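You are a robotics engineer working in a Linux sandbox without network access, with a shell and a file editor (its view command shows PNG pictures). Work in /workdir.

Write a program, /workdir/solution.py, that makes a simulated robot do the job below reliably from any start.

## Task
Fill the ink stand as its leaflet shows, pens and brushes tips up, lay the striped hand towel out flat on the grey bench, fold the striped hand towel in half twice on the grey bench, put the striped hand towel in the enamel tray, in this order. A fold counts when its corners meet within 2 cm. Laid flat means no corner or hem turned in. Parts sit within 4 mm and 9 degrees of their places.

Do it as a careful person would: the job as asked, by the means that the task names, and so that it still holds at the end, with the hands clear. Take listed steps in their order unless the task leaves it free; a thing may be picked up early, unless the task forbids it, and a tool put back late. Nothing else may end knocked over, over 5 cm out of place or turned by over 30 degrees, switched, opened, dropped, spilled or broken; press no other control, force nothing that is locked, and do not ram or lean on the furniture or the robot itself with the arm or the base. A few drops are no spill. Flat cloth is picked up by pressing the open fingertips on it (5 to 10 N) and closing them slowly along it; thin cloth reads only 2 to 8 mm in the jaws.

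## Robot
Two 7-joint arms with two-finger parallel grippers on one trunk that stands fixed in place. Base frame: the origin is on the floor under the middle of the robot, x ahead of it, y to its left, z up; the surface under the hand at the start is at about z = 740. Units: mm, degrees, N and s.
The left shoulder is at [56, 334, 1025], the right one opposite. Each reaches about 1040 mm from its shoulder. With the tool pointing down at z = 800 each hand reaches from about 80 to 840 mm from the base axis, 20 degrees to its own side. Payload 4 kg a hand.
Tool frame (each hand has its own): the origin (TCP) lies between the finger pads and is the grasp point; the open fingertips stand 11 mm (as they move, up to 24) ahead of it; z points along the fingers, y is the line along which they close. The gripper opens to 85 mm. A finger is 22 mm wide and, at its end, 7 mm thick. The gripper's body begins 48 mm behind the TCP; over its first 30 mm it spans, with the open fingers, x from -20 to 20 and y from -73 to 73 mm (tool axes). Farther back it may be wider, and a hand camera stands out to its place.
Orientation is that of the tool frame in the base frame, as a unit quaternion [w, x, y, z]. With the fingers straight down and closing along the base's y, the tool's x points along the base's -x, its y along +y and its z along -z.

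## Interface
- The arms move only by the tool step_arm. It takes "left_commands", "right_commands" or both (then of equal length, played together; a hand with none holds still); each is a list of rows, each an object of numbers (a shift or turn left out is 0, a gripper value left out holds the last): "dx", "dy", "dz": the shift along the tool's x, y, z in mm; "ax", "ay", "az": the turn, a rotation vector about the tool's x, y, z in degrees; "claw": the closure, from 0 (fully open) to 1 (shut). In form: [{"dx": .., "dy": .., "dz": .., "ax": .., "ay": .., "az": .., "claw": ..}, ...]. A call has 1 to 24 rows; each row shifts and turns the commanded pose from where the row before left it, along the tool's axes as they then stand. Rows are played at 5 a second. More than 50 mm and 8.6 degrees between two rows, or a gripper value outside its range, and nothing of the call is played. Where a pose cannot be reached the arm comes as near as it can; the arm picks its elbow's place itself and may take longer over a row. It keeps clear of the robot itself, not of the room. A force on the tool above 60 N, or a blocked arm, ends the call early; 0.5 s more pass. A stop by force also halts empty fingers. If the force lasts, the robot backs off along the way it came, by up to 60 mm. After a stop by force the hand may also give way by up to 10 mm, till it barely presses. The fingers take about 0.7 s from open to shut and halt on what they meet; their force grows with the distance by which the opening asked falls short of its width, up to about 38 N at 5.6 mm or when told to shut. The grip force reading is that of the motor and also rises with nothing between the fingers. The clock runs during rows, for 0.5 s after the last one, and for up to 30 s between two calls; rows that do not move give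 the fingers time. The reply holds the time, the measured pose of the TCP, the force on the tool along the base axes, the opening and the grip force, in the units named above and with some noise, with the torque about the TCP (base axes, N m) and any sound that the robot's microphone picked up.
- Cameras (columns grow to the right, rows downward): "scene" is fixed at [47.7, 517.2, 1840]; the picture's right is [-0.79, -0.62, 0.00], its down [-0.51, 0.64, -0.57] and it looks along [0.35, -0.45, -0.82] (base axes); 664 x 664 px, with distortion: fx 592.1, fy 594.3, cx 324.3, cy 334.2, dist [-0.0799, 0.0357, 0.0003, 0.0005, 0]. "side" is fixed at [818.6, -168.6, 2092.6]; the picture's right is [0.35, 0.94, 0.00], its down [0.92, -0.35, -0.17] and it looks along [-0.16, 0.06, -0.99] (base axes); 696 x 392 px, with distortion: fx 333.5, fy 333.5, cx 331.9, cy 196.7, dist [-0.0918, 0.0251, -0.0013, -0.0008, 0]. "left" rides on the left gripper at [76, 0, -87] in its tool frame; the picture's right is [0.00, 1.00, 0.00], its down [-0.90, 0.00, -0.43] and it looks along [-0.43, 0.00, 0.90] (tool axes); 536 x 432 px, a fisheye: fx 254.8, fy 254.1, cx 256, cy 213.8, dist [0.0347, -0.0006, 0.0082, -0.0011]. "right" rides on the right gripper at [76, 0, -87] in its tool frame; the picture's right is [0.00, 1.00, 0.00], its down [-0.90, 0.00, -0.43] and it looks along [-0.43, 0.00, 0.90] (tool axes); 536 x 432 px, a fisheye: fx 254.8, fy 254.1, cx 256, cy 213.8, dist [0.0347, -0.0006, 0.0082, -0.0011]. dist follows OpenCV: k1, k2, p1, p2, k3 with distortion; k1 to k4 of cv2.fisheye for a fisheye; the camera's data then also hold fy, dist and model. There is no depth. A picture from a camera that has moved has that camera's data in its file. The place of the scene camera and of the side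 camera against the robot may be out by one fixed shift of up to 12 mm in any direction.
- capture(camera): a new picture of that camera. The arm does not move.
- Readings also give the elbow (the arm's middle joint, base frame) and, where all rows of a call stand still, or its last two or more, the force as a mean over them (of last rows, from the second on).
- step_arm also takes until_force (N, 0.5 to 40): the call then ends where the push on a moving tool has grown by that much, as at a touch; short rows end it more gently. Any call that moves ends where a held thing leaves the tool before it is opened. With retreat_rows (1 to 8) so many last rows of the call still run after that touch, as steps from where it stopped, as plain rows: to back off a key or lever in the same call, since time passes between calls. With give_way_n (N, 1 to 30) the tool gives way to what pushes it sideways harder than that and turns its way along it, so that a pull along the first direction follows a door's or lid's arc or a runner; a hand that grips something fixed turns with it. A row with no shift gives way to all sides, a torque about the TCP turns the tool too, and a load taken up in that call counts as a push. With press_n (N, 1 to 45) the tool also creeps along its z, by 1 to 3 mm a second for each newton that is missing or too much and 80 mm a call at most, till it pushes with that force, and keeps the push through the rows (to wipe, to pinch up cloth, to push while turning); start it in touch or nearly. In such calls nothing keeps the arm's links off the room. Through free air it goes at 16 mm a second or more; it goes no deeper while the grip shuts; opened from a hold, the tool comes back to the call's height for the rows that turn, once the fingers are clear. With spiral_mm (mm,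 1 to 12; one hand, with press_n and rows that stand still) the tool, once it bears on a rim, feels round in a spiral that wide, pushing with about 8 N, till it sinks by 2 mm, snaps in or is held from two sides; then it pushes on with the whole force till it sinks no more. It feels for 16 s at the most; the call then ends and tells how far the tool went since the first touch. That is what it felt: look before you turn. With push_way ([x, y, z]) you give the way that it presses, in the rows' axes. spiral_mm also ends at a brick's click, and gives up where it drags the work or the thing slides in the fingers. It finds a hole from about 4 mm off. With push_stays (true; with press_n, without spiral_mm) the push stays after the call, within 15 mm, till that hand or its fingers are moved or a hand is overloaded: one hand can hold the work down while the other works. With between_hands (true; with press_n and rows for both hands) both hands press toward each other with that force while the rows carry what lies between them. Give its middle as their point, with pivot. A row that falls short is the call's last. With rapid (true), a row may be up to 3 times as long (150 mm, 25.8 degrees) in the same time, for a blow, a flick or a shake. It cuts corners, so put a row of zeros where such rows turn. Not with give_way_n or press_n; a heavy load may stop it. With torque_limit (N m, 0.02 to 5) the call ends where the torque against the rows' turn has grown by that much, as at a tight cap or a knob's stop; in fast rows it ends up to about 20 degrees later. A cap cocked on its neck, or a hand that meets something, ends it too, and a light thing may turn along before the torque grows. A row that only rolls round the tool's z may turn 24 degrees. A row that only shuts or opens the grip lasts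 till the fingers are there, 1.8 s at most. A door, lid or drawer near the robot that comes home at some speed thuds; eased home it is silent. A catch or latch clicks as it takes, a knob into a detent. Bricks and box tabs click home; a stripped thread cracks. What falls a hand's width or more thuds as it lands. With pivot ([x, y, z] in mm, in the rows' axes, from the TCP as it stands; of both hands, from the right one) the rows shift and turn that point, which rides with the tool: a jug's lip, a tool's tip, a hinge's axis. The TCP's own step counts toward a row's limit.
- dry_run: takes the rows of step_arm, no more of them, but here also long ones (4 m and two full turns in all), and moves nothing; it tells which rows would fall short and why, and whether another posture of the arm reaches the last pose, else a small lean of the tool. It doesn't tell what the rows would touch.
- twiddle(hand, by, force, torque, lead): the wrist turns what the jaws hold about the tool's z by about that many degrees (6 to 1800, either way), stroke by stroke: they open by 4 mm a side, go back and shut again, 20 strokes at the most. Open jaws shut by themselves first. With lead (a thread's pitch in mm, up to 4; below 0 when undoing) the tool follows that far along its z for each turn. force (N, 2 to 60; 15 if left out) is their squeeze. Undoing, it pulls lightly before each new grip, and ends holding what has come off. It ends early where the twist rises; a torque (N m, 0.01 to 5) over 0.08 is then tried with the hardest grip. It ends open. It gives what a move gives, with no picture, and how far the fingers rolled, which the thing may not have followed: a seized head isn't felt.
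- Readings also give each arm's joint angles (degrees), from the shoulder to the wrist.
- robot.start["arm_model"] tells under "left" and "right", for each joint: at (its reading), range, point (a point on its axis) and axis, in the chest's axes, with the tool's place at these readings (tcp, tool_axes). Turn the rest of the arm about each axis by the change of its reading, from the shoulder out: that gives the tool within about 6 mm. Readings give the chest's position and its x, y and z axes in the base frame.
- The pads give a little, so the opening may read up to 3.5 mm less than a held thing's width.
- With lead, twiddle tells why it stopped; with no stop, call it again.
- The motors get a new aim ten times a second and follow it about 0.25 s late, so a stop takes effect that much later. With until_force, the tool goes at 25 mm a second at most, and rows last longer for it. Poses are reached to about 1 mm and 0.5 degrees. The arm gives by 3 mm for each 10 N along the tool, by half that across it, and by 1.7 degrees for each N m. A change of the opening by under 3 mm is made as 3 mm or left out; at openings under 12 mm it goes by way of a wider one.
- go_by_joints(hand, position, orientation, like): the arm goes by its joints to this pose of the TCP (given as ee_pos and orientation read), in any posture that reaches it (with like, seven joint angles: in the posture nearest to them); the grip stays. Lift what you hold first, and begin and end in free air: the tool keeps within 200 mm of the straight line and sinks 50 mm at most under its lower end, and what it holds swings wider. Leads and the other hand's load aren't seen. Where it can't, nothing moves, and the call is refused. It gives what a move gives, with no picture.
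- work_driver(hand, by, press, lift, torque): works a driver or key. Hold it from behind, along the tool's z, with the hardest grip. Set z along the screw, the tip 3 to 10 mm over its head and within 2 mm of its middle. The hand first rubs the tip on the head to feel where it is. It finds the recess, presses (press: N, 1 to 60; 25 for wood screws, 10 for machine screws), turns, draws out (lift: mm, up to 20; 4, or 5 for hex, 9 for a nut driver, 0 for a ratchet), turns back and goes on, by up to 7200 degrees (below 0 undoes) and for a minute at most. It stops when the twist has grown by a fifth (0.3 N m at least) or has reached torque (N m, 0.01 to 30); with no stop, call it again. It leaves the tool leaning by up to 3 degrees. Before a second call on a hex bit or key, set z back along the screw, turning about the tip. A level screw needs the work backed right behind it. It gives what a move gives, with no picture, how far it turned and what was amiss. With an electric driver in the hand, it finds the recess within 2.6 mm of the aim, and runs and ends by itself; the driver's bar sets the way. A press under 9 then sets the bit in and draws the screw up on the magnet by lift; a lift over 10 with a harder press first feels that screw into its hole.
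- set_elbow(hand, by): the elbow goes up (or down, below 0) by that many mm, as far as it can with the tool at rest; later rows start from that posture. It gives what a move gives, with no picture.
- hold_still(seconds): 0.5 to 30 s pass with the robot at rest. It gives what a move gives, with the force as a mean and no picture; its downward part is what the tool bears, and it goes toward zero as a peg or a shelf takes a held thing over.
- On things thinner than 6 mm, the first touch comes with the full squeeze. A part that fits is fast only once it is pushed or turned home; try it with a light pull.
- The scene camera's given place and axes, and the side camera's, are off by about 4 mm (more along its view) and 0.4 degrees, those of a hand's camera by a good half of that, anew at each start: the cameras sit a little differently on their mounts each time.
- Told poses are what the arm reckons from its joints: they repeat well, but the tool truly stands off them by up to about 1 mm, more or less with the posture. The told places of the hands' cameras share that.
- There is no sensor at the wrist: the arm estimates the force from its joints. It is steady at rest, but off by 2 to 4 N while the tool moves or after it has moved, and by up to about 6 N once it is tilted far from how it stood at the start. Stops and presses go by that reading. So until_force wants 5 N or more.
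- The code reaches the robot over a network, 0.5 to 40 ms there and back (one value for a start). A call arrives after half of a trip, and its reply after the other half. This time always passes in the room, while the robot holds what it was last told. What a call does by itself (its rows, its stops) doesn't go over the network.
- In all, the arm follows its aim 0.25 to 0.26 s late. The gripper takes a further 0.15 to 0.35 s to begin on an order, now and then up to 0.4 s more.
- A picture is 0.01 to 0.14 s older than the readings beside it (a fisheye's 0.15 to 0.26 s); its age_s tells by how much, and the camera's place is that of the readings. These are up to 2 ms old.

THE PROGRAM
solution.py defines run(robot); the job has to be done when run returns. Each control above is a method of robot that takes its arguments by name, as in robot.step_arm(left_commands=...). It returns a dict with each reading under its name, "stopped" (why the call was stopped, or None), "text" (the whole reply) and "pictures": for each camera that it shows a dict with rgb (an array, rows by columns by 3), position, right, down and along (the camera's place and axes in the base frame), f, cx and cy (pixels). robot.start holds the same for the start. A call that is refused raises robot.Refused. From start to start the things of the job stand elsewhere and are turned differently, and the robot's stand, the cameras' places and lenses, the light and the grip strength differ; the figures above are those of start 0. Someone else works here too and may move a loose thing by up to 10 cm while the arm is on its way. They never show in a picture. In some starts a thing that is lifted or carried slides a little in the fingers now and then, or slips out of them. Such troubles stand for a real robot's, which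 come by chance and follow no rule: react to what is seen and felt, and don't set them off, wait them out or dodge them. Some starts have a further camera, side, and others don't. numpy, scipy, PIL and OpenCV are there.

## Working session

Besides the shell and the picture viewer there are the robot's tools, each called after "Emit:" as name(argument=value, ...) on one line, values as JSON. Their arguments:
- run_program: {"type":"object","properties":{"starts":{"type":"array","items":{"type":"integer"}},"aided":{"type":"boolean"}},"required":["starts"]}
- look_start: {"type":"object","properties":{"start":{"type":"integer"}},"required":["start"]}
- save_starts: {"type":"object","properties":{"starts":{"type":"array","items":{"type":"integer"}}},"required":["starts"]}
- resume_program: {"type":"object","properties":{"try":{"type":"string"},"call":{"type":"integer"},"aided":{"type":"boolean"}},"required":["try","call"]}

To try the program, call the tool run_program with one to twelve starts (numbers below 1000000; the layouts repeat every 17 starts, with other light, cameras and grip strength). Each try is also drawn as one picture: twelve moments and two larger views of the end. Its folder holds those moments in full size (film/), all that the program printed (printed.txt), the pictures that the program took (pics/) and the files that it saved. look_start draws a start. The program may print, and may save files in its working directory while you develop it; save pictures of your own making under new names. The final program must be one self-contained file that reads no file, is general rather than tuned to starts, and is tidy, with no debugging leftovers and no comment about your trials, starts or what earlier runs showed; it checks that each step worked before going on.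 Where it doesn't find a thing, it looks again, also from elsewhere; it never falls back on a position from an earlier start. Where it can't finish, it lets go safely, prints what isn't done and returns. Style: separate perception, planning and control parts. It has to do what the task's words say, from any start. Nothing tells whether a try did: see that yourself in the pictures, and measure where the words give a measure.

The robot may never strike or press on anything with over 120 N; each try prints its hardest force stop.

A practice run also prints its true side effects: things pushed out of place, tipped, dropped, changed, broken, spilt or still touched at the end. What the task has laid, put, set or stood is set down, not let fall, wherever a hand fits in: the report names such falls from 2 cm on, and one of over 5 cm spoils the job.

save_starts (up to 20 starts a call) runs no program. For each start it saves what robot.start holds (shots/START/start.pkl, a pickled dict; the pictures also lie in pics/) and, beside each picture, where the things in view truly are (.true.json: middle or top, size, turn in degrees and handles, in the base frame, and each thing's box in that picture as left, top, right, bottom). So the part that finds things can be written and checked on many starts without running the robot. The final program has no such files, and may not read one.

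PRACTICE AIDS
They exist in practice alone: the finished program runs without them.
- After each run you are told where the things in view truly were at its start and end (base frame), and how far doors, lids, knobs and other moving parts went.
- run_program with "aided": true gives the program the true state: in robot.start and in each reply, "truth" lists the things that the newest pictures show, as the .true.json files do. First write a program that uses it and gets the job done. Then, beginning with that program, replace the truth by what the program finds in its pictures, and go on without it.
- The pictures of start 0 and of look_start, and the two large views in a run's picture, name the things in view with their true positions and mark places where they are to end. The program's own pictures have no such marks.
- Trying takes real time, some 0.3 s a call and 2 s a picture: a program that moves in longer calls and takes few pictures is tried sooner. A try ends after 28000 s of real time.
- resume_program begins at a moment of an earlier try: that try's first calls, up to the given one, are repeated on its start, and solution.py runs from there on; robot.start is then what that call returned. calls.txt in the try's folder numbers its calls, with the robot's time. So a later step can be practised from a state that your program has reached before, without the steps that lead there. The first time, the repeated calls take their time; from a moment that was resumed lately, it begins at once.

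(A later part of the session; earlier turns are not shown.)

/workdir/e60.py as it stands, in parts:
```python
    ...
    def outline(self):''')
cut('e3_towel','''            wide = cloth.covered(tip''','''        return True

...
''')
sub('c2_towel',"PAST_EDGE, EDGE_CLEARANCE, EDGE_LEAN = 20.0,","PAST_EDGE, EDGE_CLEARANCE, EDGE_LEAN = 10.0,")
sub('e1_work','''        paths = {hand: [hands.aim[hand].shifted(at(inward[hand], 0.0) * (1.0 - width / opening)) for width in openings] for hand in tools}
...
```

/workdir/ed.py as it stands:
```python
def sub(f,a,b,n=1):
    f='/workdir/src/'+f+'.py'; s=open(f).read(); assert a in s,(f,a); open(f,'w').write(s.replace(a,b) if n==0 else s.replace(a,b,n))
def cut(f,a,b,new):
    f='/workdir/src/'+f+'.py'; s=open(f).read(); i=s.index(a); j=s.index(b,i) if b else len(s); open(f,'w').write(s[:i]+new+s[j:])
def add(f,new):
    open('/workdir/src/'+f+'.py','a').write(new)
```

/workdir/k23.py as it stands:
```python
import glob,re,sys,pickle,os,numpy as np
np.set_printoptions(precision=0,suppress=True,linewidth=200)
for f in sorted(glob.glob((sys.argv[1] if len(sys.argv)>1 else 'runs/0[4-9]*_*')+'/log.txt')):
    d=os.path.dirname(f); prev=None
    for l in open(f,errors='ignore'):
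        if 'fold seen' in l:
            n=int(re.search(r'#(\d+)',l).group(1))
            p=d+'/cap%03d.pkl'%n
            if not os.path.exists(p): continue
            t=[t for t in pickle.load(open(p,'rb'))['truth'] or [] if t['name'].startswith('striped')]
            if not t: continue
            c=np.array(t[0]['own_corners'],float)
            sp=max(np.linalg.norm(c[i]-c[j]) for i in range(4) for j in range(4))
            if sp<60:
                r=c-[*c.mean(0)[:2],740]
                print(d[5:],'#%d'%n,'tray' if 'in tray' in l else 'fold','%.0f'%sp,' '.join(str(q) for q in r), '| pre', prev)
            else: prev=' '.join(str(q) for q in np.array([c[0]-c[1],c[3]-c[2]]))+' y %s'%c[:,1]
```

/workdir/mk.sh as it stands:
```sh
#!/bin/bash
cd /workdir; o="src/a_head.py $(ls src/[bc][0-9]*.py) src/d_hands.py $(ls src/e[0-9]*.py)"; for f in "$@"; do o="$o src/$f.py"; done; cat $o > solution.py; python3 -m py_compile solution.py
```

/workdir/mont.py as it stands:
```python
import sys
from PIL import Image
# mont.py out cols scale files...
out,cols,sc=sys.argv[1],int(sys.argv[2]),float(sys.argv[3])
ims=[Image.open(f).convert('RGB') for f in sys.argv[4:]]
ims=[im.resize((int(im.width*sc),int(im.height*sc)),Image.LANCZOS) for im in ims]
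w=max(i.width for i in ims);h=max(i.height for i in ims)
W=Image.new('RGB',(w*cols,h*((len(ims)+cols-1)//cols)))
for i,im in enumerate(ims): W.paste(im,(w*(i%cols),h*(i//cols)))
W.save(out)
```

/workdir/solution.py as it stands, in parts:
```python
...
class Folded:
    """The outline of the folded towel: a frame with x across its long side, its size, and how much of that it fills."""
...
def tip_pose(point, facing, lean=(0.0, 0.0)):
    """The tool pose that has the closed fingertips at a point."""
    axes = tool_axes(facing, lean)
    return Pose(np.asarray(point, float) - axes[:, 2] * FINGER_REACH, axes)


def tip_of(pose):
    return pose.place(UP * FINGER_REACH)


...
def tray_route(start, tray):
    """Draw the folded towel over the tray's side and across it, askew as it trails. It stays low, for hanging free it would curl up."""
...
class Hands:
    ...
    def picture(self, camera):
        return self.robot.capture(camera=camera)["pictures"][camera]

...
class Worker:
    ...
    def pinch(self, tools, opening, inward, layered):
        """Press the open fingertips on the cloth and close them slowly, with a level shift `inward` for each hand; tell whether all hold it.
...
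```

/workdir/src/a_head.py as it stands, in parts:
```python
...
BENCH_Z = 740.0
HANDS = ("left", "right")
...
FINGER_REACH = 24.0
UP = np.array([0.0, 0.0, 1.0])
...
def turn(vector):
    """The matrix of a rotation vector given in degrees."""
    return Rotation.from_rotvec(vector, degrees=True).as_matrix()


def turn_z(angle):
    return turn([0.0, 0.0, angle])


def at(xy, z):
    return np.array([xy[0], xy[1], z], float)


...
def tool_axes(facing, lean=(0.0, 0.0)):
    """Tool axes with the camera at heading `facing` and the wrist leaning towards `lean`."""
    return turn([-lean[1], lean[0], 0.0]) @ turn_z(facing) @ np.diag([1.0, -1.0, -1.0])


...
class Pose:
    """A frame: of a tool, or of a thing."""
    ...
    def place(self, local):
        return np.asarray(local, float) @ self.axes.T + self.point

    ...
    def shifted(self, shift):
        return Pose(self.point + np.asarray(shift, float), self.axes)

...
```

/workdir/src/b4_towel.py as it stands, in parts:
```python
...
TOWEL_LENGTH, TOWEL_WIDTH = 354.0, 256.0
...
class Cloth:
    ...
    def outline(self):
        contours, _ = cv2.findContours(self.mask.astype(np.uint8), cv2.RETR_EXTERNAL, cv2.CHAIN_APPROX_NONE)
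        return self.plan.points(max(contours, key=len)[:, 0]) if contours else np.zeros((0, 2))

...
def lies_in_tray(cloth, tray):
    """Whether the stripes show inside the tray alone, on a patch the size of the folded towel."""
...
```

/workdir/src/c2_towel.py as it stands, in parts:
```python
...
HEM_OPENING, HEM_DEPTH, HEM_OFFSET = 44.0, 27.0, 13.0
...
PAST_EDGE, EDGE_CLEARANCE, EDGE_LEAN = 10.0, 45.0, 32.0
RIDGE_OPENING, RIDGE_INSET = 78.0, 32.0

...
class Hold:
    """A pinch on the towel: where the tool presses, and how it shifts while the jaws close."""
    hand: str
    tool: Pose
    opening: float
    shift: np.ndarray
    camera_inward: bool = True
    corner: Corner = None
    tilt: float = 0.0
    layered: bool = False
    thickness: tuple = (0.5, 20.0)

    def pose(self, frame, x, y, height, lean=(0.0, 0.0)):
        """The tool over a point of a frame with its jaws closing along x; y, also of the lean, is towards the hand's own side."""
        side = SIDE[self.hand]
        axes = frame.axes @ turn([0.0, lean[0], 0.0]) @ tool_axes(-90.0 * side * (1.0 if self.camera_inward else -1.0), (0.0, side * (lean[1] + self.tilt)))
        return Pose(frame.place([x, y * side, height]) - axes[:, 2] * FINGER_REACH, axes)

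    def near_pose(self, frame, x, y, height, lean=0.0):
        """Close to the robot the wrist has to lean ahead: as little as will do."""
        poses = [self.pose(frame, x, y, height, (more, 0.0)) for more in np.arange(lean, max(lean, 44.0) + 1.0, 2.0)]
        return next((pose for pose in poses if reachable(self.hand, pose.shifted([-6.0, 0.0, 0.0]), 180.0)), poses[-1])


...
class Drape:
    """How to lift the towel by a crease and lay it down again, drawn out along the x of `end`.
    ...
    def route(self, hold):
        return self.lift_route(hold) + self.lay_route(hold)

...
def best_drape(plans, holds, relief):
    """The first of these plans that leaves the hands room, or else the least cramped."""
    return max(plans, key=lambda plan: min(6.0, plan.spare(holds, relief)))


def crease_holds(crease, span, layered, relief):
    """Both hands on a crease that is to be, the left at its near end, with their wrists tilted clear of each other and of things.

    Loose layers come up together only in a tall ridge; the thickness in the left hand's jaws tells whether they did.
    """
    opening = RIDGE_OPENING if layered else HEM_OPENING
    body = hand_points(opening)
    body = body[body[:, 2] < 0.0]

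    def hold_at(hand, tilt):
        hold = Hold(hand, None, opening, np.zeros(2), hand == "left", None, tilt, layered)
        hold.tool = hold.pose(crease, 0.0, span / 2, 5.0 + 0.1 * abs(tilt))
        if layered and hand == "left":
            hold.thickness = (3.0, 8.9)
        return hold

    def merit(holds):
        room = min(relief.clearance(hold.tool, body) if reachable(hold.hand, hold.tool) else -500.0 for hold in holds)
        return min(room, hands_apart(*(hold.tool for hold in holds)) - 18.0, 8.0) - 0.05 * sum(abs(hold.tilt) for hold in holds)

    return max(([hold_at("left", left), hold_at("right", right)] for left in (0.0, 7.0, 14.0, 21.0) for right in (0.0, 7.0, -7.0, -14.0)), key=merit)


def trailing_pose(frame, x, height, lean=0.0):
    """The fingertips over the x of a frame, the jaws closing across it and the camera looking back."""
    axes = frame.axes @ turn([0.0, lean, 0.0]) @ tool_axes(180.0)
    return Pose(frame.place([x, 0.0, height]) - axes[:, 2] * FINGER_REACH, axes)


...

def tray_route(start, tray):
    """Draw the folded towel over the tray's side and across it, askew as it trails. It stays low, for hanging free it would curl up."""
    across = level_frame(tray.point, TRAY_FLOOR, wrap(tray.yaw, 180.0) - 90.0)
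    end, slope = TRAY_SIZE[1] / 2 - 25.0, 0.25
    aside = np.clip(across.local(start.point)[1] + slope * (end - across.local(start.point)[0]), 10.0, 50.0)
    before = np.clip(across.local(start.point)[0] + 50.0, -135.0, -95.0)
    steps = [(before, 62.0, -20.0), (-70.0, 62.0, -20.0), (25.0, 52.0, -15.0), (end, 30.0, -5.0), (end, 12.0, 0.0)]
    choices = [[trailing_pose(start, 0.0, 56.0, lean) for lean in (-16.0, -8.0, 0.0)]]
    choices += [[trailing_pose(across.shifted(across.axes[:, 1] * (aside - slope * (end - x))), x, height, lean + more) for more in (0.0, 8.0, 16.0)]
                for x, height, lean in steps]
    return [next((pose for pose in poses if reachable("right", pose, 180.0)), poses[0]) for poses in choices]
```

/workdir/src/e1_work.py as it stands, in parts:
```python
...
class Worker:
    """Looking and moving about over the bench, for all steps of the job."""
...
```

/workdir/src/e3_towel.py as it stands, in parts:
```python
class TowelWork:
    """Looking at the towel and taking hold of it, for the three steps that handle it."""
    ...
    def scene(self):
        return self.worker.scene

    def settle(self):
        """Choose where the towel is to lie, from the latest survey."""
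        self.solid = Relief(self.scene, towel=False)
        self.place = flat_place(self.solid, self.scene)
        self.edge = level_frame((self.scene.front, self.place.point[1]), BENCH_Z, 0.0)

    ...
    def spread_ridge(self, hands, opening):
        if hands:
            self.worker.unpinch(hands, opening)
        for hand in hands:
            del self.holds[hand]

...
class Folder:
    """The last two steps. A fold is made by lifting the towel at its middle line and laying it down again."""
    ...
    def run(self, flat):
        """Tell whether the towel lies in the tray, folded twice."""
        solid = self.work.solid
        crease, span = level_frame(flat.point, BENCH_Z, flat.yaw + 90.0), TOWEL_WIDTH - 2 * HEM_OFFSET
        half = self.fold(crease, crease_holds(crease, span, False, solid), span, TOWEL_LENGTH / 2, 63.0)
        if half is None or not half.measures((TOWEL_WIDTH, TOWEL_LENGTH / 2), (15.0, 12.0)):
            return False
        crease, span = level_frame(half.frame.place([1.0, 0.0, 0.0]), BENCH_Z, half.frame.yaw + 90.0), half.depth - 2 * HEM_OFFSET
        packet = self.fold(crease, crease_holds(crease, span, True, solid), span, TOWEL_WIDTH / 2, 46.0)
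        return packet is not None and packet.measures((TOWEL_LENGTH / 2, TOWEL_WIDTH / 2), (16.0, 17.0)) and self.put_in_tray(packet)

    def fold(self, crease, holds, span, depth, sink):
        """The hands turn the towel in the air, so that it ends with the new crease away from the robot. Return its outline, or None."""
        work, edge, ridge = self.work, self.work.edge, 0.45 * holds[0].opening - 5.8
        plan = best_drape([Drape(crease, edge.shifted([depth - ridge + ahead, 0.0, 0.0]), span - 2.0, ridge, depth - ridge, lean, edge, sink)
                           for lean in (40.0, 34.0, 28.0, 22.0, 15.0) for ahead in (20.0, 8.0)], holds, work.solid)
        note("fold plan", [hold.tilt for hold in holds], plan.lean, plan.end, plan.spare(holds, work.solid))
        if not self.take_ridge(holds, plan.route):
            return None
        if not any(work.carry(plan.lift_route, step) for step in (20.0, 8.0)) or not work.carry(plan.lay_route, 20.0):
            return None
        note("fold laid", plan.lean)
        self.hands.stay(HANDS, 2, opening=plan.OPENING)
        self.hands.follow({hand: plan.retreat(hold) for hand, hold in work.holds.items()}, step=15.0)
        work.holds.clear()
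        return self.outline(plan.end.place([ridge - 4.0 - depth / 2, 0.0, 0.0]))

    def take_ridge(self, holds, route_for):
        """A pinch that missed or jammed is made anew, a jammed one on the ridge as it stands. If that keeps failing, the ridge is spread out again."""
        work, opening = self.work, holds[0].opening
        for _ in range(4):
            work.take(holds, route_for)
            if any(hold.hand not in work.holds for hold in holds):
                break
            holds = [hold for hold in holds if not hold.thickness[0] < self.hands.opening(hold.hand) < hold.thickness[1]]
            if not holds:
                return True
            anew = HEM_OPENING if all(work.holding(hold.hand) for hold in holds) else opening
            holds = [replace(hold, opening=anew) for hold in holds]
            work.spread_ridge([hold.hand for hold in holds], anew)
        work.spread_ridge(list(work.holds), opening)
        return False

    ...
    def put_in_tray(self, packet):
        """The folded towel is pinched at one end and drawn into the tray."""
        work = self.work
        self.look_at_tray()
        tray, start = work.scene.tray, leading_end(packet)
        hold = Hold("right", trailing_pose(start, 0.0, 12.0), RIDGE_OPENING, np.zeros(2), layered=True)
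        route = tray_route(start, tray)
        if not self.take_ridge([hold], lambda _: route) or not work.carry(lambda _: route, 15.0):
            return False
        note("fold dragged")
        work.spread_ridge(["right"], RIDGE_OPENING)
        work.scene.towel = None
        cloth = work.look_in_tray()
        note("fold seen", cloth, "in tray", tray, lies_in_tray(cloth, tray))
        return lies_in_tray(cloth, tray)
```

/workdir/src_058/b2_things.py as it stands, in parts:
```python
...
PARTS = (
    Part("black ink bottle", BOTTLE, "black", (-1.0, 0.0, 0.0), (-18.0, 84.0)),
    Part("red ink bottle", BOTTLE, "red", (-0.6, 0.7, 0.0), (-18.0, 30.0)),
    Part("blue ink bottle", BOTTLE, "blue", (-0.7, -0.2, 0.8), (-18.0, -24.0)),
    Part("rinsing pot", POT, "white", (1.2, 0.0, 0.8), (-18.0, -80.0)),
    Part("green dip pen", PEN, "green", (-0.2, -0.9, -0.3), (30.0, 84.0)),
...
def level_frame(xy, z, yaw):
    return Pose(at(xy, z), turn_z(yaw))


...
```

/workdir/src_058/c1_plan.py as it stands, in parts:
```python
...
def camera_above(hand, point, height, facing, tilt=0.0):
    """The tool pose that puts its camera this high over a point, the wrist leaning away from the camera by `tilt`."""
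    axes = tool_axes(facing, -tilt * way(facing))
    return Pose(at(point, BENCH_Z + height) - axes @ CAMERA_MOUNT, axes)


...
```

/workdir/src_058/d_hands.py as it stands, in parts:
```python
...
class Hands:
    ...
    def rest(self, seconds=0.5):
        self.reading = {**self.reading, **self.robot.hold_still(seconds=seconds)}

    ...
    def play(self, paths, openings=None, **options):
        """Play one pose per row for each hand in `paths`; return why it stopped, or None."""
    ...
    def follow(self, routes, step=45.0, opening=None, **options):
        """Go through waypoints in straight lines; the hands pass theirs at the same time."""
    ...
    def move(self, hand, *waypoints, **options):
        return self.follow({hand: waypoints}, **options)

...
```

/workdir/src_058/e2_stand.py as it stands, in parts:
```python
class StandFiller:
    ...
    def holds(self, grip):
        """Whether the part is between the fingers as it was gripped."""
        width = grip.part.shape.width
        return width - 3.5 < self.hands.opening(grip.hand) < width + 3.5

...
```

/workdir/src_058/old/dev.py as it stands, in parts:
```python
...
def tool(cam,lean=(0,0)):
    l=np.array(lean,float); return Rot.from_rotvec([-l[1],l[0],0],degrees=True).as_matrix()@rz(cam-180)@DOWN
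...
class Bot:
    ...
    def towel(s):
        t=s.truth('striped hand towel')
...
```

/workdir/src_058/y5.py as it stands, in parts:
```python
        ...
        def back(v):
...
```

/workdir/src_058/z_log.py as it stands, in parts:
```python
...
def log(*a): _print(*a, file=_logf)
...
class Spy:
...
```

```bash
cd /workdir && cp -r src src_068 && cat ed.py && cat > e.py <<'EOF'
from ed import *
sub('c2_towel','''RIDGE_OPENING, RIDGE_INSET = 78.0, 32.0''','''RIDGE_OPENING, PACKET_OPENING, PACKET_INSET = 78.0, 56.0, 32.0''')
sub('c2_towel','''    thickness: tuple = (0.5, 20.0)

''','''    thickness: tuple = (0.5, 20.0)

    def again(self, opening):
        """A pinch at the place where this one's jaws met."""
        return replace(self, tool=self.tool.shifted(at(self.shift, 0.0)), opening=opening, shift=np.zeros(2))

''')
sub('c2_towel','''    Loose layers come up together only in a tall ridge; the thickness in the left hand's jaws tells whether they did.
    """
    opening = RIDGE_OPENING if layered else HEM_OPENING
''','''    Loose layers come up together only in a tall ridge, which one finger, bearing harder, pushes against the other at rest.
    The thickness in the left hand's jaws tells whether they did.
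    """
    opening, lean, shift = (RIDGE_OPENING, 1.0, -RIDGE_OPENING / 2) if layered else (HEM_OPENING, 0.0, 0.0)
''')
sub('c2_towel','''        hold = Hold(hand, None, opening, np.zeros(2), hand == "left", None, tilt, layered)
        hold.tool = hold.pose(crease, 0.0, span / 2, 5.0 + 0.1 * abs(tilt))
''','''        hold = Hold(hand, None, opening, crease.axes[:2, 0] * shift, hand == "left", None, tilt, layered)
        hold.tool = hold.pose(crease, 0.0, span / 2, 5.0 + 0.1 * abs(tilt), (lean, 0.0))
''')
cut('c2_towel','def trailing_pose','def tray_route','''def trailing_pose(frame, x, height, lean=0.0, tilt=0.0):
    """The fingertips over the x of a frame, the jaws closing across it and the camera looking back."""
    axes = frame.axes @ turn([0.0, lean, 0.0]) @ tool_axes(180.0, (0.0, tilt))
    return Pose(frame.place([x, 0.0, height]) - axes[:, 2] * FINGER_REACH, axes)


def leading_end(packet):
    """A hold on the folded towel's right end, and a frame where its jaws meet, with x pointing out of that end.

    One finger rests on the towel. The other sweeps up the last crease, where all layers hang together.
    """
    local = [packet.depth / 2 + 5.0 - PACKET_OPENING, PACKET_INSET - packet.breadth / 2, 0.0]
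    end = level_frame(packet.frame.place(local), BENCH_Z, packet.frame.yaw - 90.0)
    outward = end.axes[:, 1] * PACKET_OPENING / 2
    return Hold("right", trailing_pose(end.shifted(outward), 0.0, 10.0, tilt=4.5), PACKET_OPENING, -outward[:2], layered=True), end


''')
sub('c2_towel','''across.local(start.point)[0]), 10.0, 50.0)''','''across.local(start.point)[0]), 5.0, 35.0)''')
sub('e3_towel','''        plan = best_drape([Drape(crease, edge''','''        start = crease.shifted(at(holds[0].shift, 0.0))
        plan = best_drape([Drape(start, edge''')
sub('e3_towel','''replace(hold, opening=anew) for''','''hold.again(anew) for''')
sub('e3_towel','''        tray, start = work.scene.tray, leading_end(packet)
        hold = Hold("right", trailing_pose(start, 0.0, 12.0), RIDGE_OPENING, np.zeros(2), layered=True)
''','''        tray, (hold, start) = work.scene.tray, leading_end(packet)
''')
sub('e3_towel','''        work.spread_ridge(["right"], RIDGE_OPENING)
''','''        self.set_down(route[-1])
''')
sub('e3_towel','''        return lies_in_tray(cloth, tray)

''','''        return lies_in_tray(cloth, tray)

    def set_down(self, tool):
        """Open the right hand so that only the finger at the crease moves, and lift it off."""
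        hands, openings = self.hands, np.linspace(16.0, 40.0, 5)
        poses = [tool.shifted(turn_z(tool.yaw - 90.0)[:, 0] * (width - 10.0) / 2) for width in openings]
        hands.play({"right": poses}, openings)
        hands.move("right", poses[-1].shifted(UP * 60.0), step=20.0)
        self.work.holds.clear()

''')
sub('e3_towel','(16.0, 17.0))','(16.0, 14.0))')
EOF
python3 e.py; cat > src/y10.py <<'EOF'

LIMIT=300
def run(robot):
    global SPY
    SPY=robot=Spy(robot); W=robot.worker=Worker(robot); H=W.hands
    try:
        H.follow({h:[H.aim[h].shifted(UP*80)] for h in HANDS}); mid=(H.aim['left'].point+H.aim['right'].point)/2
        work=TowelWork(W); W.scene.seated=set(PARTS); work.settle(); F=Folder(work)
        half=F.outline(mid)
        crease, span = level_frame(half.frame.place([1.0, 0.0, 0.0]), BENCH_Z, half.frame.yaw + 90.0), half.depth - 2 * HEM_OFFSET
        packet = F.fold(crease, crease_holds(crease, span, True, work.solid), span, TOWEL_WIDTH / 2, 46.0)
        log('* DONE', F.put_in_tray(packet))
    except Exception:
        import traceback; log('* CRASH', traceback.format_exc())
EOF
./mk.sh z_log y10; python3 k11.py; grep -a 'in tray\|fold dragged' runs/062*/log.txt | cut -c1-220
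```

```text
def sub(f,a,b,n=1):
    f='/workdir/src/'+f+'.py'; s=open(f).read(); assert a in s,(f,a); open(f,'w').write(s.replace(a,b) if n==0 else s.replace(a,b,n))
def cut(f,a,b,new):
    f='/workdir/src/'+f+'.py'; s=open(f).read(); i=s.index(a); j=s.index(b,i) if b else len(s); open(f,'w').write(s[:i]+new+s[j:])
def add(f,new):
    open('/workdir/src/'+f+'.py','a').write(new)
unused defs []
unused consts []
odd attrs ['_getframe', 'basename', 'co_name', 'f_code', 'f_locals', 'findall', 'format_exc', 'fun', 'getcwd', 'go_by_joints', 'hold_still', 'path', 'time', 'x']
runs/062_start63/log.txt:* #128 t292 fold dragged meet [7 3 4 5 3 9] y [-373 -375 -374 -373] x [149 145 148 153] | open 0.19 top 50 z [11  9  8  5]
runs/062_start63/log.txt:* #135 t304 fold seen area 0.54 in tray [ 422.4 -460.8] -13.2 True meet [10  3  6  5  6  8] y [-369 -374 -373 -376] x [149 145 147 151] | open 0.22 top 38 z [12 10  8  5]
runs/062_start79/log.txt:* #126 t277 fold dragged meet [40 41 15 18 55 25] y [-329 -344 -380 -368] x [118 116  95 109] | open 0.21 top 52 z [5 7 5 8]
runs/062_start79/log.txt:* #133 t289 fold seen area 0.53 in tray [ 358.1 -409.5] 10.5 True meet [34 40 13 19 53 21] y [-329 -341 -372 -360] x [119 114  88 103] | open 0.24 top 43 z [5 7 5 6]
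runs/062_start80/log.txt:* #114 t263 fold dragged meet [24 15  4 15 13 27] y [-387 -389 -375 -373] x [123 121 128 143] | open 0.19 top 56 z [9 6 7 5]
runs/062_start80/log.txt:* #121 t279 fold seen area 0.53 in tray [ 422.9 -458.9] -13.5 True meet [19 13  8 15  7 24] y [-378 -384 -373 -373] x [124 120 127 142] | open 0.23 top 39 z [11  6  6  5]
runs/062_start83/log.txt:* #147 t322 fold dragged meet [15  7 28 19 33 14] y [-264 -281 -282 -275] x [159 136 131 149] | open 0.18 top 48 z [ 7  5 11  9]
runs/062_start83/log.txt:* #154 t332 fold seen area 0.52 in tray [ 484.7 -346.4] 1.0 True meet [15  7 29 18 33 14] y [-265 -276 -275 -270] x [159 132 127 145] | open 0.2 top 43 z [ 5  5 10  9]
runs/062_start97/log.txt:* #144 t312 fold dragged meet [8 2 6 1 7 3] y [-367 -370 -369 -369] x [135 135 137 138] | open 0.18 top 51 z [13  7  6  5]
runs/062_start97/log.txt:* #151 t322 fold seen area 0.54 in tray [ 417.8 -458.6] -13.3 True meet [12  2  9  3  9  4] y [-364 -370 -370 -373] x [138 133 135 136] | open 0.22 top 39 z [13  7  6  5]Traceback (most recent call last):
  File "/workdir/e.py", line 54, in <module>
    sub('e3_towel','''        return lies_in_tray(cloth, tray)
    ~~~^^^^^^^^^^^^^^^^^^^^^^^^^^^^^^^^^^^^^^^^^^^^^^^^^^^^^^^
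    
    
    ...<9 lines>...
    
    
    ''')
    ^^^^
  File "/workdir/ed.py", line 2, in sub
    f='/workdir/src/'+f+'.py'; s=open(f).read(); assert a in s,(f,a); open(f,'w').write(s.replace(a,b) if n==0 else s.replace(a,b,n))
                                                        ^^^^^^
AssertionError: ('/workdir/src/e3_towel.py', '        return lies_in_tray(cloth, tray)\n\n')
```

```bash
cd /workdir && cat > e.py <<'EOF'
from ed import *
add('e3_towel','''
    def set_down(self, tool):
        """Open the right hand so that only the finger at the crease moves, and lift it off."""
        hands, openings = self.hands, np.linspace(16.0, 40.0, 5)
        poses = [tool.shifted(tool.axes[:, 1] * (width - 10.0) / 2) for width in openings]
        hands.play({"right": poses}, openings)
        hands.move("right", poses[-1].shifted(UP * 60.0), step=20.0)
        self.work.holds.clear()
''')
sub('e3_towel','(16.0, 17.0))','(16.0, 14.0))')
EOF
python3 e.py; ./mk.sh z_log y10; python3 k11.py; tail -30 src/e3_towel.py
```

```text
unused defs []
unused consts []
odd attrs ['_getframe', 'basename', 'co_name', 'f_code', 'f_locals', 'findall', 'format_exc', 'fun', 'getcwd', 'go_by_joints', 'hold_still', 'path', 'time', 'x']
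                tray = find_tray(Plan.around([work.look_down(tray.point)], tray.point, 250.0, BENCH_Z + 20.0, 2.0))
            if tray is not None:
                work.scene.tray = tray
                return
            work.worker.survey(aside)
        if work.scene.tray is None:
            raise Unfinished("the enamel tray was not found")

    def put_in_tray(self, packet):
        """The folded towel is pinched at one end and drawn into the tray."""
        work = self.work
        self.look_at_tray()
        tray, (hold, start) = work.scene.tray, leading_end(packet)
        route = tray_route(start, tray)
        if not self.take_ridge([hold], lambda _: route) or not work.carry(lambda _: route, 15.0):
            return False
        note("fold dragged")
        self.set_down(route[-1])
        work.scene.towel = None
        cloth = work.look_in_tray()
        note("fold seen", cloth, "in tray", tray, lies_in_tray(cloth, tray))
        return lies_in_tray(cloth, tray)

    def set_down(self, tool):
        """Open the right hand so that only the finger at the crease moves, and lift it off."""
        hands, openings = self.hands, np.linspace(16.0, 40.0, 5)
        poses = [tool.shifted(tool.axes[:, 1] * (width - 10.0) / 2) for width in openings]
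        hands.play({"right": poses}, openings)
        hands.move("right", poses[-1].shifted(UP * 60.0), step=20.0)
        self.work.holds.clear()
```

Emit:
resume_program(try="062_start151", call=91, aided=true)

```text
start 151: the program ran to its end; ended at 283 s after 43 calls; force stops 0; side effects: none; picture: runs/069_start151/film.png
truly, at the start (base frame, mm): ink stand middle [677.0, -92.0, 753.0], turned -103.0 degrees; black ink bottle middle [648.0, 216.0, 776.0], turned -166.0 degrees; red ink bottle middle [654.0, 301.0, 776.0], turned 132.0 degrees; blue ink bottle middle [670.0, 128.0, 767.0], turned 129.0 degrees; rinsing pot middle [595.0, 82.0, 766.0], turned 118.0 degrees; green dip pen middle [452.0, 270.0, 764.0], turned -1.0 degrees; orange dip pen middle [366.0, 270.0, 764.0], turned -1.0 degrees; purple ink brush middle [495.0, 269.0, 764.0], turned -1.0 degrees; yellow ink brush middle [409.0, 270.0, 764.0], turned -1.0 degrees; striped hand towel middle [549.0, -81.0, 761.0], its own corners [[499.0, -171.0, 743.0], [492.0, -28.0, 741.0], [521.0, -72.0, 787.0], [620.0, -167.0, 778.0]], 26% lying open; grey bench top [686.0, -66.0, 740.0], turned -90.0 degrees; towel tray top [484.0, -349.0, 744.0], turned -89.0 degrees; pen board middle [498.0, 269.0, 749.0], turned -91.0 degrees; enamel tray middle [484.0, -349.0, 752.0], turned -89.0 degrees
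truly, at the end (base frame, mm): ink stand middle [677.0, -92.0, 753.0], turned -103.0 degrees; black ink bottle middle [648.0, 216.0, 776.0], turned -166.0 degrees; red ink bottle middle [654.0, 301.0, 776.0], turned 132.0 degrees; blue ink bottle middle [670.0, 128.0, 767.0], turned 129.0 degrees; rinsing pot middle [609.0, 80.0, 766.0], turned 118.0 degrees; green dip pen middle [452.0, 270.0, 764.0], turned -1.0 degrees; orange dip pen middle [366.0, 270.0, 764.0], turned -1.0 degrees; purple ink brush middle [495.0, 269.0, 764.0], turned -1.0 degrees; yellow ink brush middle [409.0, 270.0, 764.0], turned -1.0 degrees; striped hand towel middle [476.0, -352.0, 752.0], its own corners [[437.0, -258.0, 758.0], [433.0, -263.0, 756.0], [406.0, -275.0, 746.0], [423.0, -272.0, 750.0]], 23% lying open; grey bench top [686.0, -66.0, 740.0], turned -90.0 degrees; towel tray top [484.0, -349.0, 744.0], turned -89.0 degrees; enamel tray middle [484.0, -349.0, 752.0], turned -89.0 degrees; pen board middle [498.0, 269.0, 749.0], turned -91.0 degrees
```

```bash
cd /workdir && grep -a '^\*' runs/069_start151/log.txt | cut -c1-230; python3 k23.py 'runs/069*'; grep -a -A14 'fold seen' runs/069_start151/log.txt | tail -42 | cut -c1-150; ls runs/069_start151 runs/069_start151/pics
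```

```text
* #14 t215 fold seen area 0.51 [413.  -33.3] -1.1 263.4 179.7 97.3 meet [255 257   6   8 263 249] y [  97   91 -166 -158] x [26 26 19 20] | open 0.52 top 7 z [1 1 1 3]
* #14 t215 fold plan [0.0, 7.0] 40.0 [418.7 -35.2] 0.0 23.2 meet [255 257   6   8 263 249] diag 14 x [26 26 19 20] | open 0.52 top 7 z [1 1 1 3]
* #20 t230 took {'left': (4.4, None), 'right': (3.7, None)} l->c1:94 r->c3:190 | open 0.39 top 42 z [2 1 1 2]
* #22 t240 fold laid 40.0 meet [ 8 21  2 15 21  7] x [30 30 10 23] | open 0.24 top 39 z [1 3 1 6]
* #28 t252 fold seen area 0.26 [387.  -31.5] 3.0 184.1 142.0 91.6 meet [ 8 21  2 16 21  6] y [55 54 46 53] x [30 30 10 24] | open 0.26 top 23 z [1 3 1 6]
* #36 t269 took {'right': (4.4, None)} r->c3:163 | open 0.24 top 37 z [1 3 1 6]
* #38 t276 fold dragged meet [22 31  6 16 37 16] y [-258 -263 -275 -273] x [137 134 106 122] | open 0.21 top 46 z [18 16  7 11]
* #43 t283 fold seen area 0.55 in tray [ 486.8 -346. ] 0.6 True meet [21 31  6 17 37 14] y [-258 -263 -275 -272] x [137 133 106 123] | open 0.23 top 45 z [18 16  6 10]
* DONE True
069_start151 #28 fold 22 [6. 3. 1.] [6. 2. 3.] [-14.  -6.   1.] [0. 1. 6.] | pre [0. 6. 0.] [1. 8. 2.] y [  97.   91. -166. -158.]
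069_start151 #43 tray 37 [12.  9. 18.] [ 8.  4. 16.] [-19.  -8.   6.] [-2. -5. 10.] | pre [0. 6. 0.] [1. 8. 2.] y [  97.   91. -166. -158.]
* #14 t215 fold seen area 0.51 [413.  -33.3] -1.1 263.4 179.7 97.3 meet [255 257   6   8 263 249] y [  97   91 -166 -158] x [26 26 19 20] | open 0.52 
* #14 t215 fold plan [0.0, 7.0] 40.0 [418.7 -35.2] 0.0 23.2 meet [255 257   6   8 263 249] diag 14 x [26 26 19 20] | open 0.52 top 7 z [1 1 1 3]
  #15 t217 R 6 [495.  -35.  843.9] w78.0 g0 F [-1.   1.9 -1.1]  
  #16 t221 L 14 [336.1 -31.8 843.5] w78.4 g0 F [-0.2  0.7  1.3]  
  #17 t224 L 2 [336.1 -30.8 768.3] w78.4 g0 F [ 0.  -0.7  0.8] {'until_force': 10.0} 
  #17 t224 R 2 [494.9 -34.2 769.1] w78.0 g0 F [-0.8  1.6 -0.9] {'until_force': 10.0} 
  #18 t226 L 7 [336.6 -32.3 756.1] w79.1 g2 F [-1.5  1.7  7.2] {'press_n': 9.0} 
  #18 t226 R 7 [493.2 -33.3 755. ] w80.0 g4 F [-1.1  2.5  9.1] {'press_n': 9.0} 
  #19 t229 L 12 [337.1 -70.6 766.5] w4.8 g7 F [0.2 4.  9. ] {'press_n': 9.0} 
  #19 t229 R 12 [493.9 -70.6 766.1] w3.9 g14 F [-1.9  4.7  8.9] {'press_n': 9.0} 
  #20 t230 L 1 [335.6 -70.5 774. ] w4.4 g7 F [0.6 0.9 0.6]  
  #20 t230 R 1 [492.1 -73.6 771.7] w3.7 g26 F [-2.   1.9 -2.1]  
* #20 t230 took {'left': (4.4, None), 'right': (3.7, None)} l->c1:94 r->c3:190 | open 0.39 top 42 z [2 1 1 2]
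  #21 t236 L 24 [267.8  40.6 901.4] w4.4 g7 F [ 0.8 -1.   2. ]  
  #21 t236 R 24 [ 267.6 -113.9  900.8] w3.7 g26 F [-1.2  2.2 -1. ]  
--
* #28 t252 fold seen area 0.26 [387.  -31.5] 3.0 184.1 142.0 91.6 meet [ 8 21  2 16 21  6] y [55 54 46 53] x [30 30 10 24] | open 0.26 top 23 z [1 3 1
  #29 t255 R 8 [ 423.8 -344.2  988.8] w85.1 g0 F [-1.  0. -1.]  
  #31 cap right look_down<look_down wall 173
  #32 t260 R 14 [439.6 -88.7 848.4] w56.4 g0 F [-0.8  1.3 -0.4]  
  #33 t264 R 2 [439.1 -89.3 773.5] w56.4 g0 F [-0.2  1.4 -0.7] {'until_force': 10.0} 
  #34 t266 R 7 [440.3 -89.3 760.9] w58.0 g3 F [-0.2 -0.1  8.9] {'press_n': 9.0} 
  #35 t268 R 8 [412.6 -89.9 766.7] w6.4 g11 F [1.6 1.1 7.2] {'press_n': 9.0} 
  #36 t269 R 1 [410.3 -90.9 774.2] w4.4 g26 F [-0.7  1.4 -0.1]  
* #36 t269 took {'right': (4.4, None)} r->c3:163 | open 0.24 top 37 z [1 3 1 6]
  #37 t274 R 24 [ 480.4 -350.7  820.7] w4.4 g25 F [-0.9  1.7 -0.4]  
  #38 t276 R 7 [ 497.1 -415.4  782.9] w4.4 g26 F [0.  2.3 4.9]  
* #38 t276 fold dragged meet [22 31  6 16 37 16] y [-258 -263 -275 -273] x [137 134 106 122] | open 0.21 top 46 z [18 16  7 11]
  #39 t278 R 5 [ 511.6 -415.7  780.9] w40.0 g0 F [-0.9  1.   0.6]  
  #40 t279 R 3 [ 510.6 -415.2  840.8] w39.6 g0 F [-2.   0.8 -0.5]  
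  #41 t282 R 12 [ 424.4 -345.4  988.8] w85.1 g0 F [ 0.1  0.5 -1.2]  
--
* #43 t283 fold seen area 0.55 in tray [ 486.8 -346. ] 0.6 True meet [21 31  6 17 37 14] y [-258 -263 -275 -272] x [137 133 106 123] | open 0.23 top 4
* DONE True
runs/069_start151:
calls.txt
cap005.pkl
cap007.pkl
cap011.pkl
cap014.pkl
cap028.pkl
cap031.pkl
cap043.pkl
film
film.png
i014.jpg
i028.jpg
i043.jpg
log.txt
pics
printed.txt
solution.py

runs/069_start151/pics:
121_left.json
121_left.png
124_right.json
124_right.png
128_right.json
128_right.png
131_right.json
131_right.png
148_right.json
148_right.png
152_right.json
152_right.png
165_right.json
165_right.png
```

```bash
cd /workdir && python3 k23.py 'runs/06[12]*' | cut -c1-170; R=runs/069_start151; python3 mont.py v/a.jpg 2 1.3 $R/pics/148_right.png $R/pics/165_right.png $R/i028.jpg $R/i043.jpg; ls $R/film
```

```text
062_start12 #121 fold 23 [0. 2. 7.] [-14.  -6.   1.] [7. 3. 3.] [7. 0. 1.] | pre [1. 2. 2.] [2. 2. 1.] y [-279. -281.  -24.  -22.]
062_start151 #103 fold 42 [10.  7.  1.] [8. 5. 3.] [-26. -15.   1.] [8. 4. 5.] | pre [0. 6. 0.] [1. 8. 2.] y [  97.   91. -166. -158.]
062_start29 #121 fold 26 [ 4. 10. 10.] [-17.   4.   1.] [ 7. -6.  2.] [ 6. -8.  1.] | pre [0. 1. 4.] [2. 0. 1.] y [-268. -269.  -12.  -12.]
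062_start45 #180 fold 42 [-24. -15.   6.] [5. 2. 8.] [11.  7.  1.] [8. 6. 2.] | pre [-5. -4. -5.] [-2. -2.  0.] y [-236. -232.   23.   21.]
062_start63 #118 fold 11 [ 0.  3. 10.] [-3.  0.  6.] [0. 0. 4.] [ 2. -3.  1.] | pre [0. 0. 5.] [ 2. -2.  2.] y [-271. -271.  -14.  -16.]
062_start63 #135 tray 10 [ 1.  4. 12.] [-3. -1. 10.] [-1.  0.  8.] [ 3. -3.  5.] | pre [0. 0. 5.] [ 2. -2.  2.] y [-271. -271.  -14.  -16.]
062_start79 #116 fold 23 [7. 4. 1.] [7. 2. 3.] [-15.  -4.   1.] [ 2. -0.  5.] | pre [-1.  1.  6.] [2. 3. 2.] y [  29.   28. -229. -226.]
062_start79 #133 tray 53 [13. 22.  5.] [ 8. 10.  7.] [-18. -22.   5.] [ -3. -10.   6.] | pre [-1.  1.  6.] [2. 3. 2.] y [  29.   28. -229. -226.]
062_start80 #104 fold 13 [0. 3. 8.] [-3. -3.  7.] [-5. -1.  6.] [7. 1. 1.] | pre [-2. -2.  2.] [3. 1. 2.] y [-271. -269.  -13.  -12.]
062_start80 #121 tray 25 [-4. -1. 11.] [-8. -7.  6.] [-1.  4.  6.] [14.  4.  5.] | pre [-2. -2.  2.] [3. 1. 2.] y [-271. -269.  -13.  -12.]
062_start83 #137 fold 22 [6. 6. 1.] [-6. -8.  1.] [-8. -6.  9.] [8. 7. 4.] | pre [-2.  4.  1.] [0. 2. 0.] y [  91.   87. -167. -165.]
062_start83 #154 tray 34 [18.  6.  5.] [-9. -4.  5.] [-14.  -4.  10.] [4. 2. 9.] | pre [-2.  4.  1.] [0. 2. 0.] y [  91.   87. -167. -165.]
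062_start97 #121 fold 12 [-2.  2. 10.] [-2.  2.  4.] [ 1. -1.  2.] [ 4. -3.  1.] | pre [1. 1. 9.] [ 1. -1.  2.] y [-273. -274.  -17.  -18.]
062_start97 #151 tray 12 [ 2.  5. 13.] [-2. -1.  7.] [-0. -1.  6.] [ 0. -4.  5.] | pre [1. 1. 9.] [ 1. -1.  2.] y [-273. -274.  -17.  -18.]
00_194s.png
01_205s.png
02_205s.png
03_217s.png
04_229s.png
05_229s.png
06_242s.png
07_242s.png
08_255s.png
09_269s.png
10_269s.png
11_283s.png
```

View /workdir/v/a.jpg

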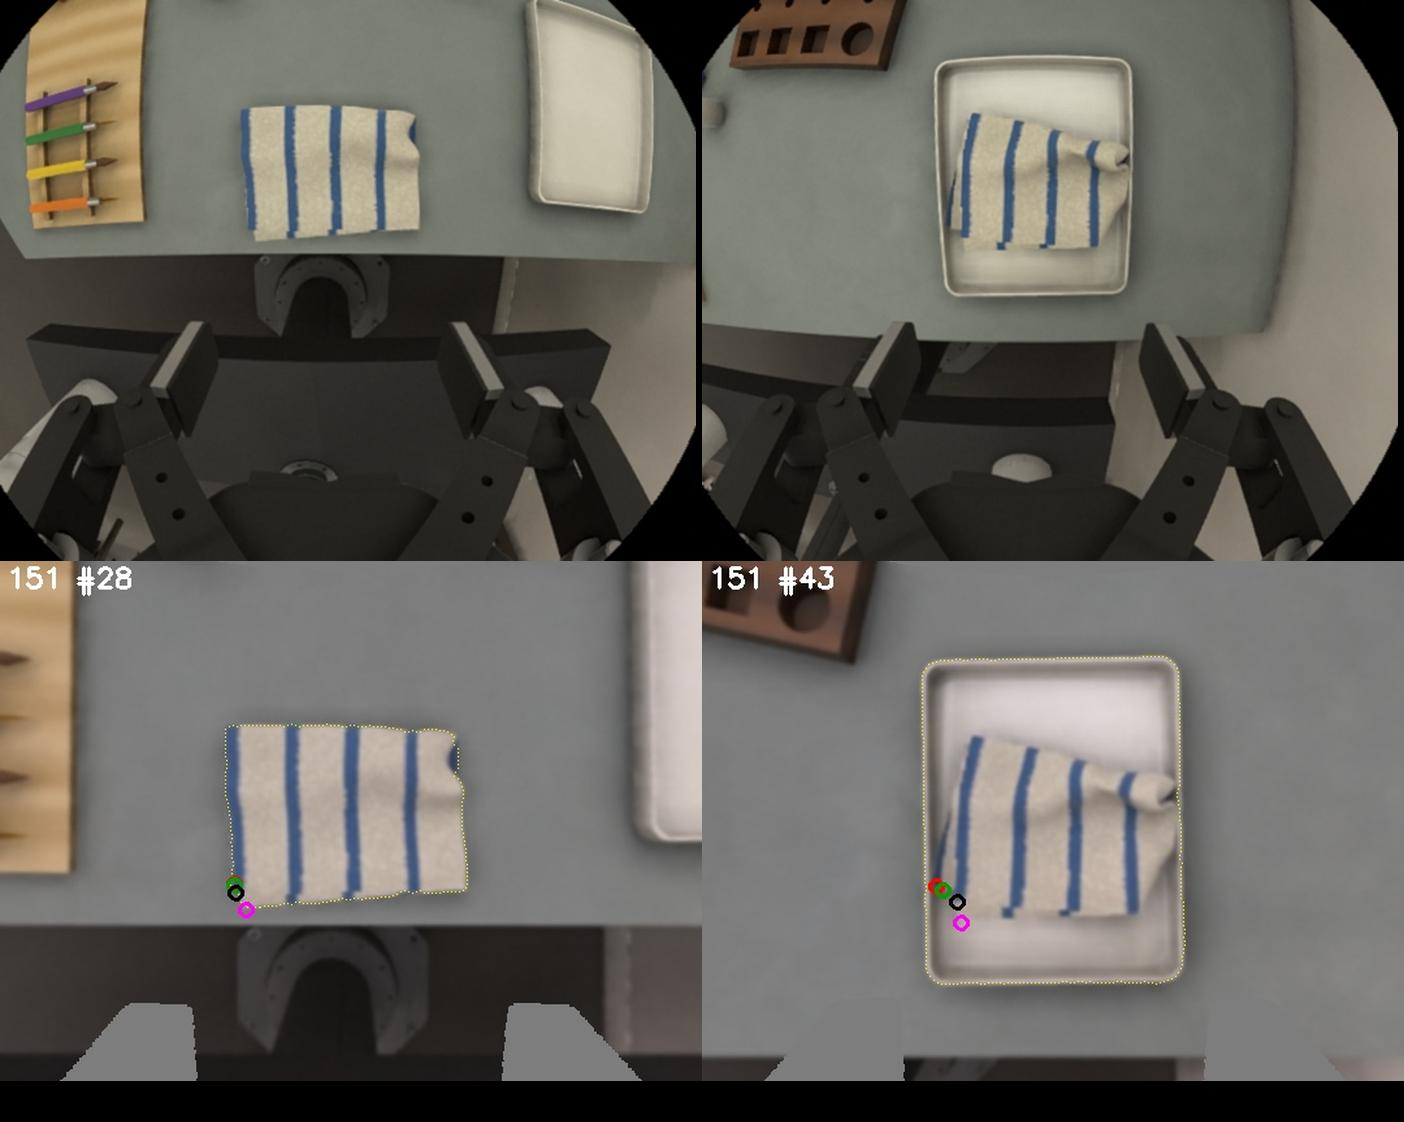

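```bash
cd /workdir && tail -22 runs/069_start151/calls.txt | cut -c1-150; cat > src/y11.py <<'EOF'

LIMIT=300
def corners(): return np.array(SPY.T['striped hand towel']['own_corners'], float)
def say(w):
    c=corners(); H=SPY.worker.hands
    log('*',w,'tip',tip_of(H.pose('right')).astype(int),'w%.1f'%H.opening('right'),'c0',c[0].astype(int),'rel',(c[1:]-c[0]).astype(int).tolist(),'sp %d'%max(np.linalg.norm(a-b) for a in c for b in c))
def run(robot):
    global SPY
    SPY=robot=Spy(robot); W=robot.worker=Worker(robot); H=W.hands
    v={**dict(kind='crease',high=0.,op=56.,inset=32.,tilt=4.5,mid=0.,slope=0.25),**V}; log('* V',v)
    H.rest(); H.picture('right'); say('start')
    packet=Folded(level_frame((387.,-31.5),BENCH_Z,3.),184.,142.,0.9); tray=level_frame((486.8,-346.),BENCH_Z,0.6)
    if v['kind']=='crease':
        hold,start=leading_end(packet); route=tray_route(start,tray)
    else:
        start=level_frame(packet.frame.place([v['mid'],-packet.breadth/2-5.+v['op'],0]),BENCH_Z,packet.frame.yaw-90.)
        def pose(p,z,lean=0.,yaw=0.): return tip_pose(at(p,z),yaw,(0.,lean))
        out=start.axes[:,0]*v['op']/2
        hold=Hold('right',pose(start.point+out,BENCH_Z+10.,-v['tilt'],packet.frame.yaw),v['op'],-out[:2],layered=True)
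        s=start.point[:2]; e=tray.place([v.get('endx',0.),-v.get('end',50.),0])[:2]
        route=[pose(s+(e-s)*k,BENCH_Z+z+v['high']*(z>40),l) for k,z,l in ((0.05,50.,8.),(0.35,62.,15.),(0.55,62.,15.),(0.8,52.,10.),(1.,34.,0.),(1.,16.,0.))]
    H.move('right',hold.tool.shifted(UP*75),opening=hold.opening)
    W.pinch({'right':hold.tool},hold.opening,{'right':hold.shift},True); say('pinched')
    for p in route: H.move('right',p,step=15.); say('moved')
    ops=np.linspace(16.,40.,5); way_=route[-1].axes[:,1] if v['kind']=='crease' else np.array([0,-1.,0])
    poses=[route[-1].shifted(way_*(w-10)/2) for w in ops]; H.play({'right':poses},ops); H.move('right',poses[-1].shifted(UP*60),step=20.); say('let go')
    H.move('right',camera_above('right',tray.point[:2],300.,0.,8.),opening=85.); H.rest(); H.picture('right')
EOF
cat > tv.sh <<'EOF'
#!/bin/bash
cd /workdir; ./mk.sh z_log y11; echo "V=dict($1)" >> solution.py
EOF
./tv.sh ""; grep -n "def camera_above" -A8 src/c1_plan.py
```

```text
113 240.2 s step_arm
114 241.7 s step_arm
115 243.8 s step_arm
116 247.1 s step_arm
117 250.7 s step_arm
118 251.7 s hold_still
119 251.7 s capture
120 254.8 s step_arm
121 255.8 s hold_still
122 255.8 s capture
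123 260.0 s step_arm
124 263.6 s step_arm
125 265.5 s step_arm
126 267.6 s step_arm
127 268.9 s step_arm
128 274.2 s step_arm
129 276.1 s step_arm
130 277.6 s step_arm
131 278.8 s step_arm
132 281.8 s step_arm
133 282.8 s hold_still
134 282.8 s capture
105:def camera_above(hand, point, height, facing, tilt=0.0):
106-    """The tool pose that puts its camera this high over a point, the wrist leaning away from the camera by `tilt`."""
107-    axes = tool_axes(facing, -tilt * way(facing))
108-    return Pose(at(point, BENCH_Z + height) - axes @ CAMERA_MOUNT, axes)
109-
110-
111-def viewpoint(hand, relief, point, height, facing=None, tilts=(0.0, 15.0, -12.0, 28.0), load=None):
112-    """A tool pose that is in reach and clear of things, with the camera over a point; None if there is none."""
113-    points = hand_points(85.0) if load is None else np.vstack([hand_points(20.0), load])
```

Emit:
resume_program(try="069_start151", call=122, aided=true)

```text
start 151: the program ran to its end; ended at 287 s after 18 calls; force stops 0; side effects: none; picture: runs/070_start151/film.png
truly, at the start (base frame, mm): ink stand middle [677.0, -92.0, 753.0], turned -103.0 degrees; black ink bottle middle [648.0, 216.0, 776.0], turned -166.0 degrees; red ink bottle middle [654.0, 301.0, 776.0], turned 132.0 degrees; blue ink bottle middle [670.0, 128.0, 767.0], turned 129.0 degrees; rinsing pot middle [595.0, 82.0, 766.0], turned 118.0 degrees; green dip pen middle [452.0, 270.0, 764.0], turned -1.0 degrees; orange dip pen middle [366.0, 270.0, 764.0], turned -1.0 degrees; purple ink brush middle [495.0, 269.0, 764.0], turned -1.0 degrees; yellow ink brush middle [409.0, 270.0, 764.0], turned -1.0 degrees; striped hand towel middle [549.0, -81.0, 761.0], its own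 corners [[499.0, -171.0, 743.0], [492.0, -28.0, 741.0], [521.0, -72.0, 787.0], [620.0, -167.0, 778.0]], 26% lying open; grey bench top [686.0, -66.0, 740.0], turned -90.0 degrees; towel tray top [484.0, -349.0, 744.0], turned -89.0 degrees; pen board middle [498.0, 269.0, 749.0], turned -91.0 degrees; enamel tray middle [484.0, -349.0, 752.0], turned -89.0 degrees
truly, at the end (base frame, mm): ink stand middle [677.0, -92.0, 753.0], turned -103.0 degrees; black ink bottle middle [648.0, 216.0, 776.0], turned -166.0 degrees; red ink bottle middle [654.0, 301.0, 776.0], turned 132.0 degrees; blue ink bottle middle [670.0, 128.0, 767.0], turned 129.0 degrees; rinsing pot middle [609.0, 80.0, 766.0], turned 118.0 degrees; green dip pen middle [452.0, 270.0, 764.0], turned -1.0 degrees; orange dip pen middle [366.0, 270.0, 764.0], turned -1.0 degrees; purple ink brush middle [495.0, 269.0, 764.0], turned -1.0 degrees; yellow ink brush middle [409.0, 270.0, 764.0], turned -1.0 degrees; striped hand towel middle [474.0, -349.0, 753.0], its own corners [[436.0, -258.0, 760.0], [432.0, -262.0, 759.0], [405.0, -270.0, 748.0], [416.0, -270.0, 752.0]], 23% lying open; grey bench top [686.0, -66.0, 740.0], turned -90.0 degrees; towel tray top [484.0, -349.0, 744.0], turned -89.0 degrees; enamel tray middle [484.0, -349.0, 752.0], turned -89.0 degrees; pen board middle [498.0, 269.0, 749.0], turned -91.0 degrees
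```

```bash
cd /workdir && grep -a '^\*' runs/070*/log.txt | cut -c1-200
```

```text
* V {'kind': 'crease', 'high': 0.0, 'op': 56.0, 'inset': 32.0, 'tilt': 4.5, 'mid': 0.0, 'slope': 0.25}
* start tip [ 427 -344  965] w85.1 c0 [330  55 741] rel [[0, -1, 2], [-20, -9, 0], [-6, -2, 5]] sp 21
* pinched tip [408 -92 750] w5.3 c0 [329  54 741] rel [[-1, -1, 2], [-22, -8, 0], [-10, -6, 5]] sp 23
* moved tip [410 -89 795] w4.8 c0 [329  39 741] rel [[0, -1, 2], [-21, -13, 0], [-9, -8, 4]] sp 24
* moved tip [ 440 -211  805] w4.8 c0 [375 -79 741] rel [[0, -1, 2], [-22, -11, 0], [-10, -8, 4]] sp 24
* moved tip [ 458 -275  805] w4.8 c0 [ 407 -133  741] rel [[-1, -1, 2], [-24, -8, 0], [-12, -6, 4]] sp 25
* moved tip [ 482 -369  796] w4.8 c0 [ 419 -222  741] rel [[-2, -1, 8], [-26, -8, 24], [-15, -8, 26]] sp 36
* moved tip [ 494 -414  773] w4.8 c0 [ 436 -258  761] rel [[-4, -4, -1], [-31, -12, -12], [-20, -12, -8]] sp 35
* moved tip [ 495 -415  758] w4.8 c0 [ 436 -258  761] rel [[-4, -4, -1], [-32, -13, -12], [-21, -12, -8]] sp 36
* let go tip [ 508 -415  816] w39.6 c0 [ 436 -258  760] rel [[-4, -4, -1], [-31, -12, -12], [-20, -12, -8]] sp 35
```

```bash
cd /workdir && sed -i 's/ops=np.linspace(16.,40.,5)/ops=np.linspace(16.,30.,3)/' src/y11.py && ./tv.sh "kind='end',end=50."
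```

```text
(no output)
```

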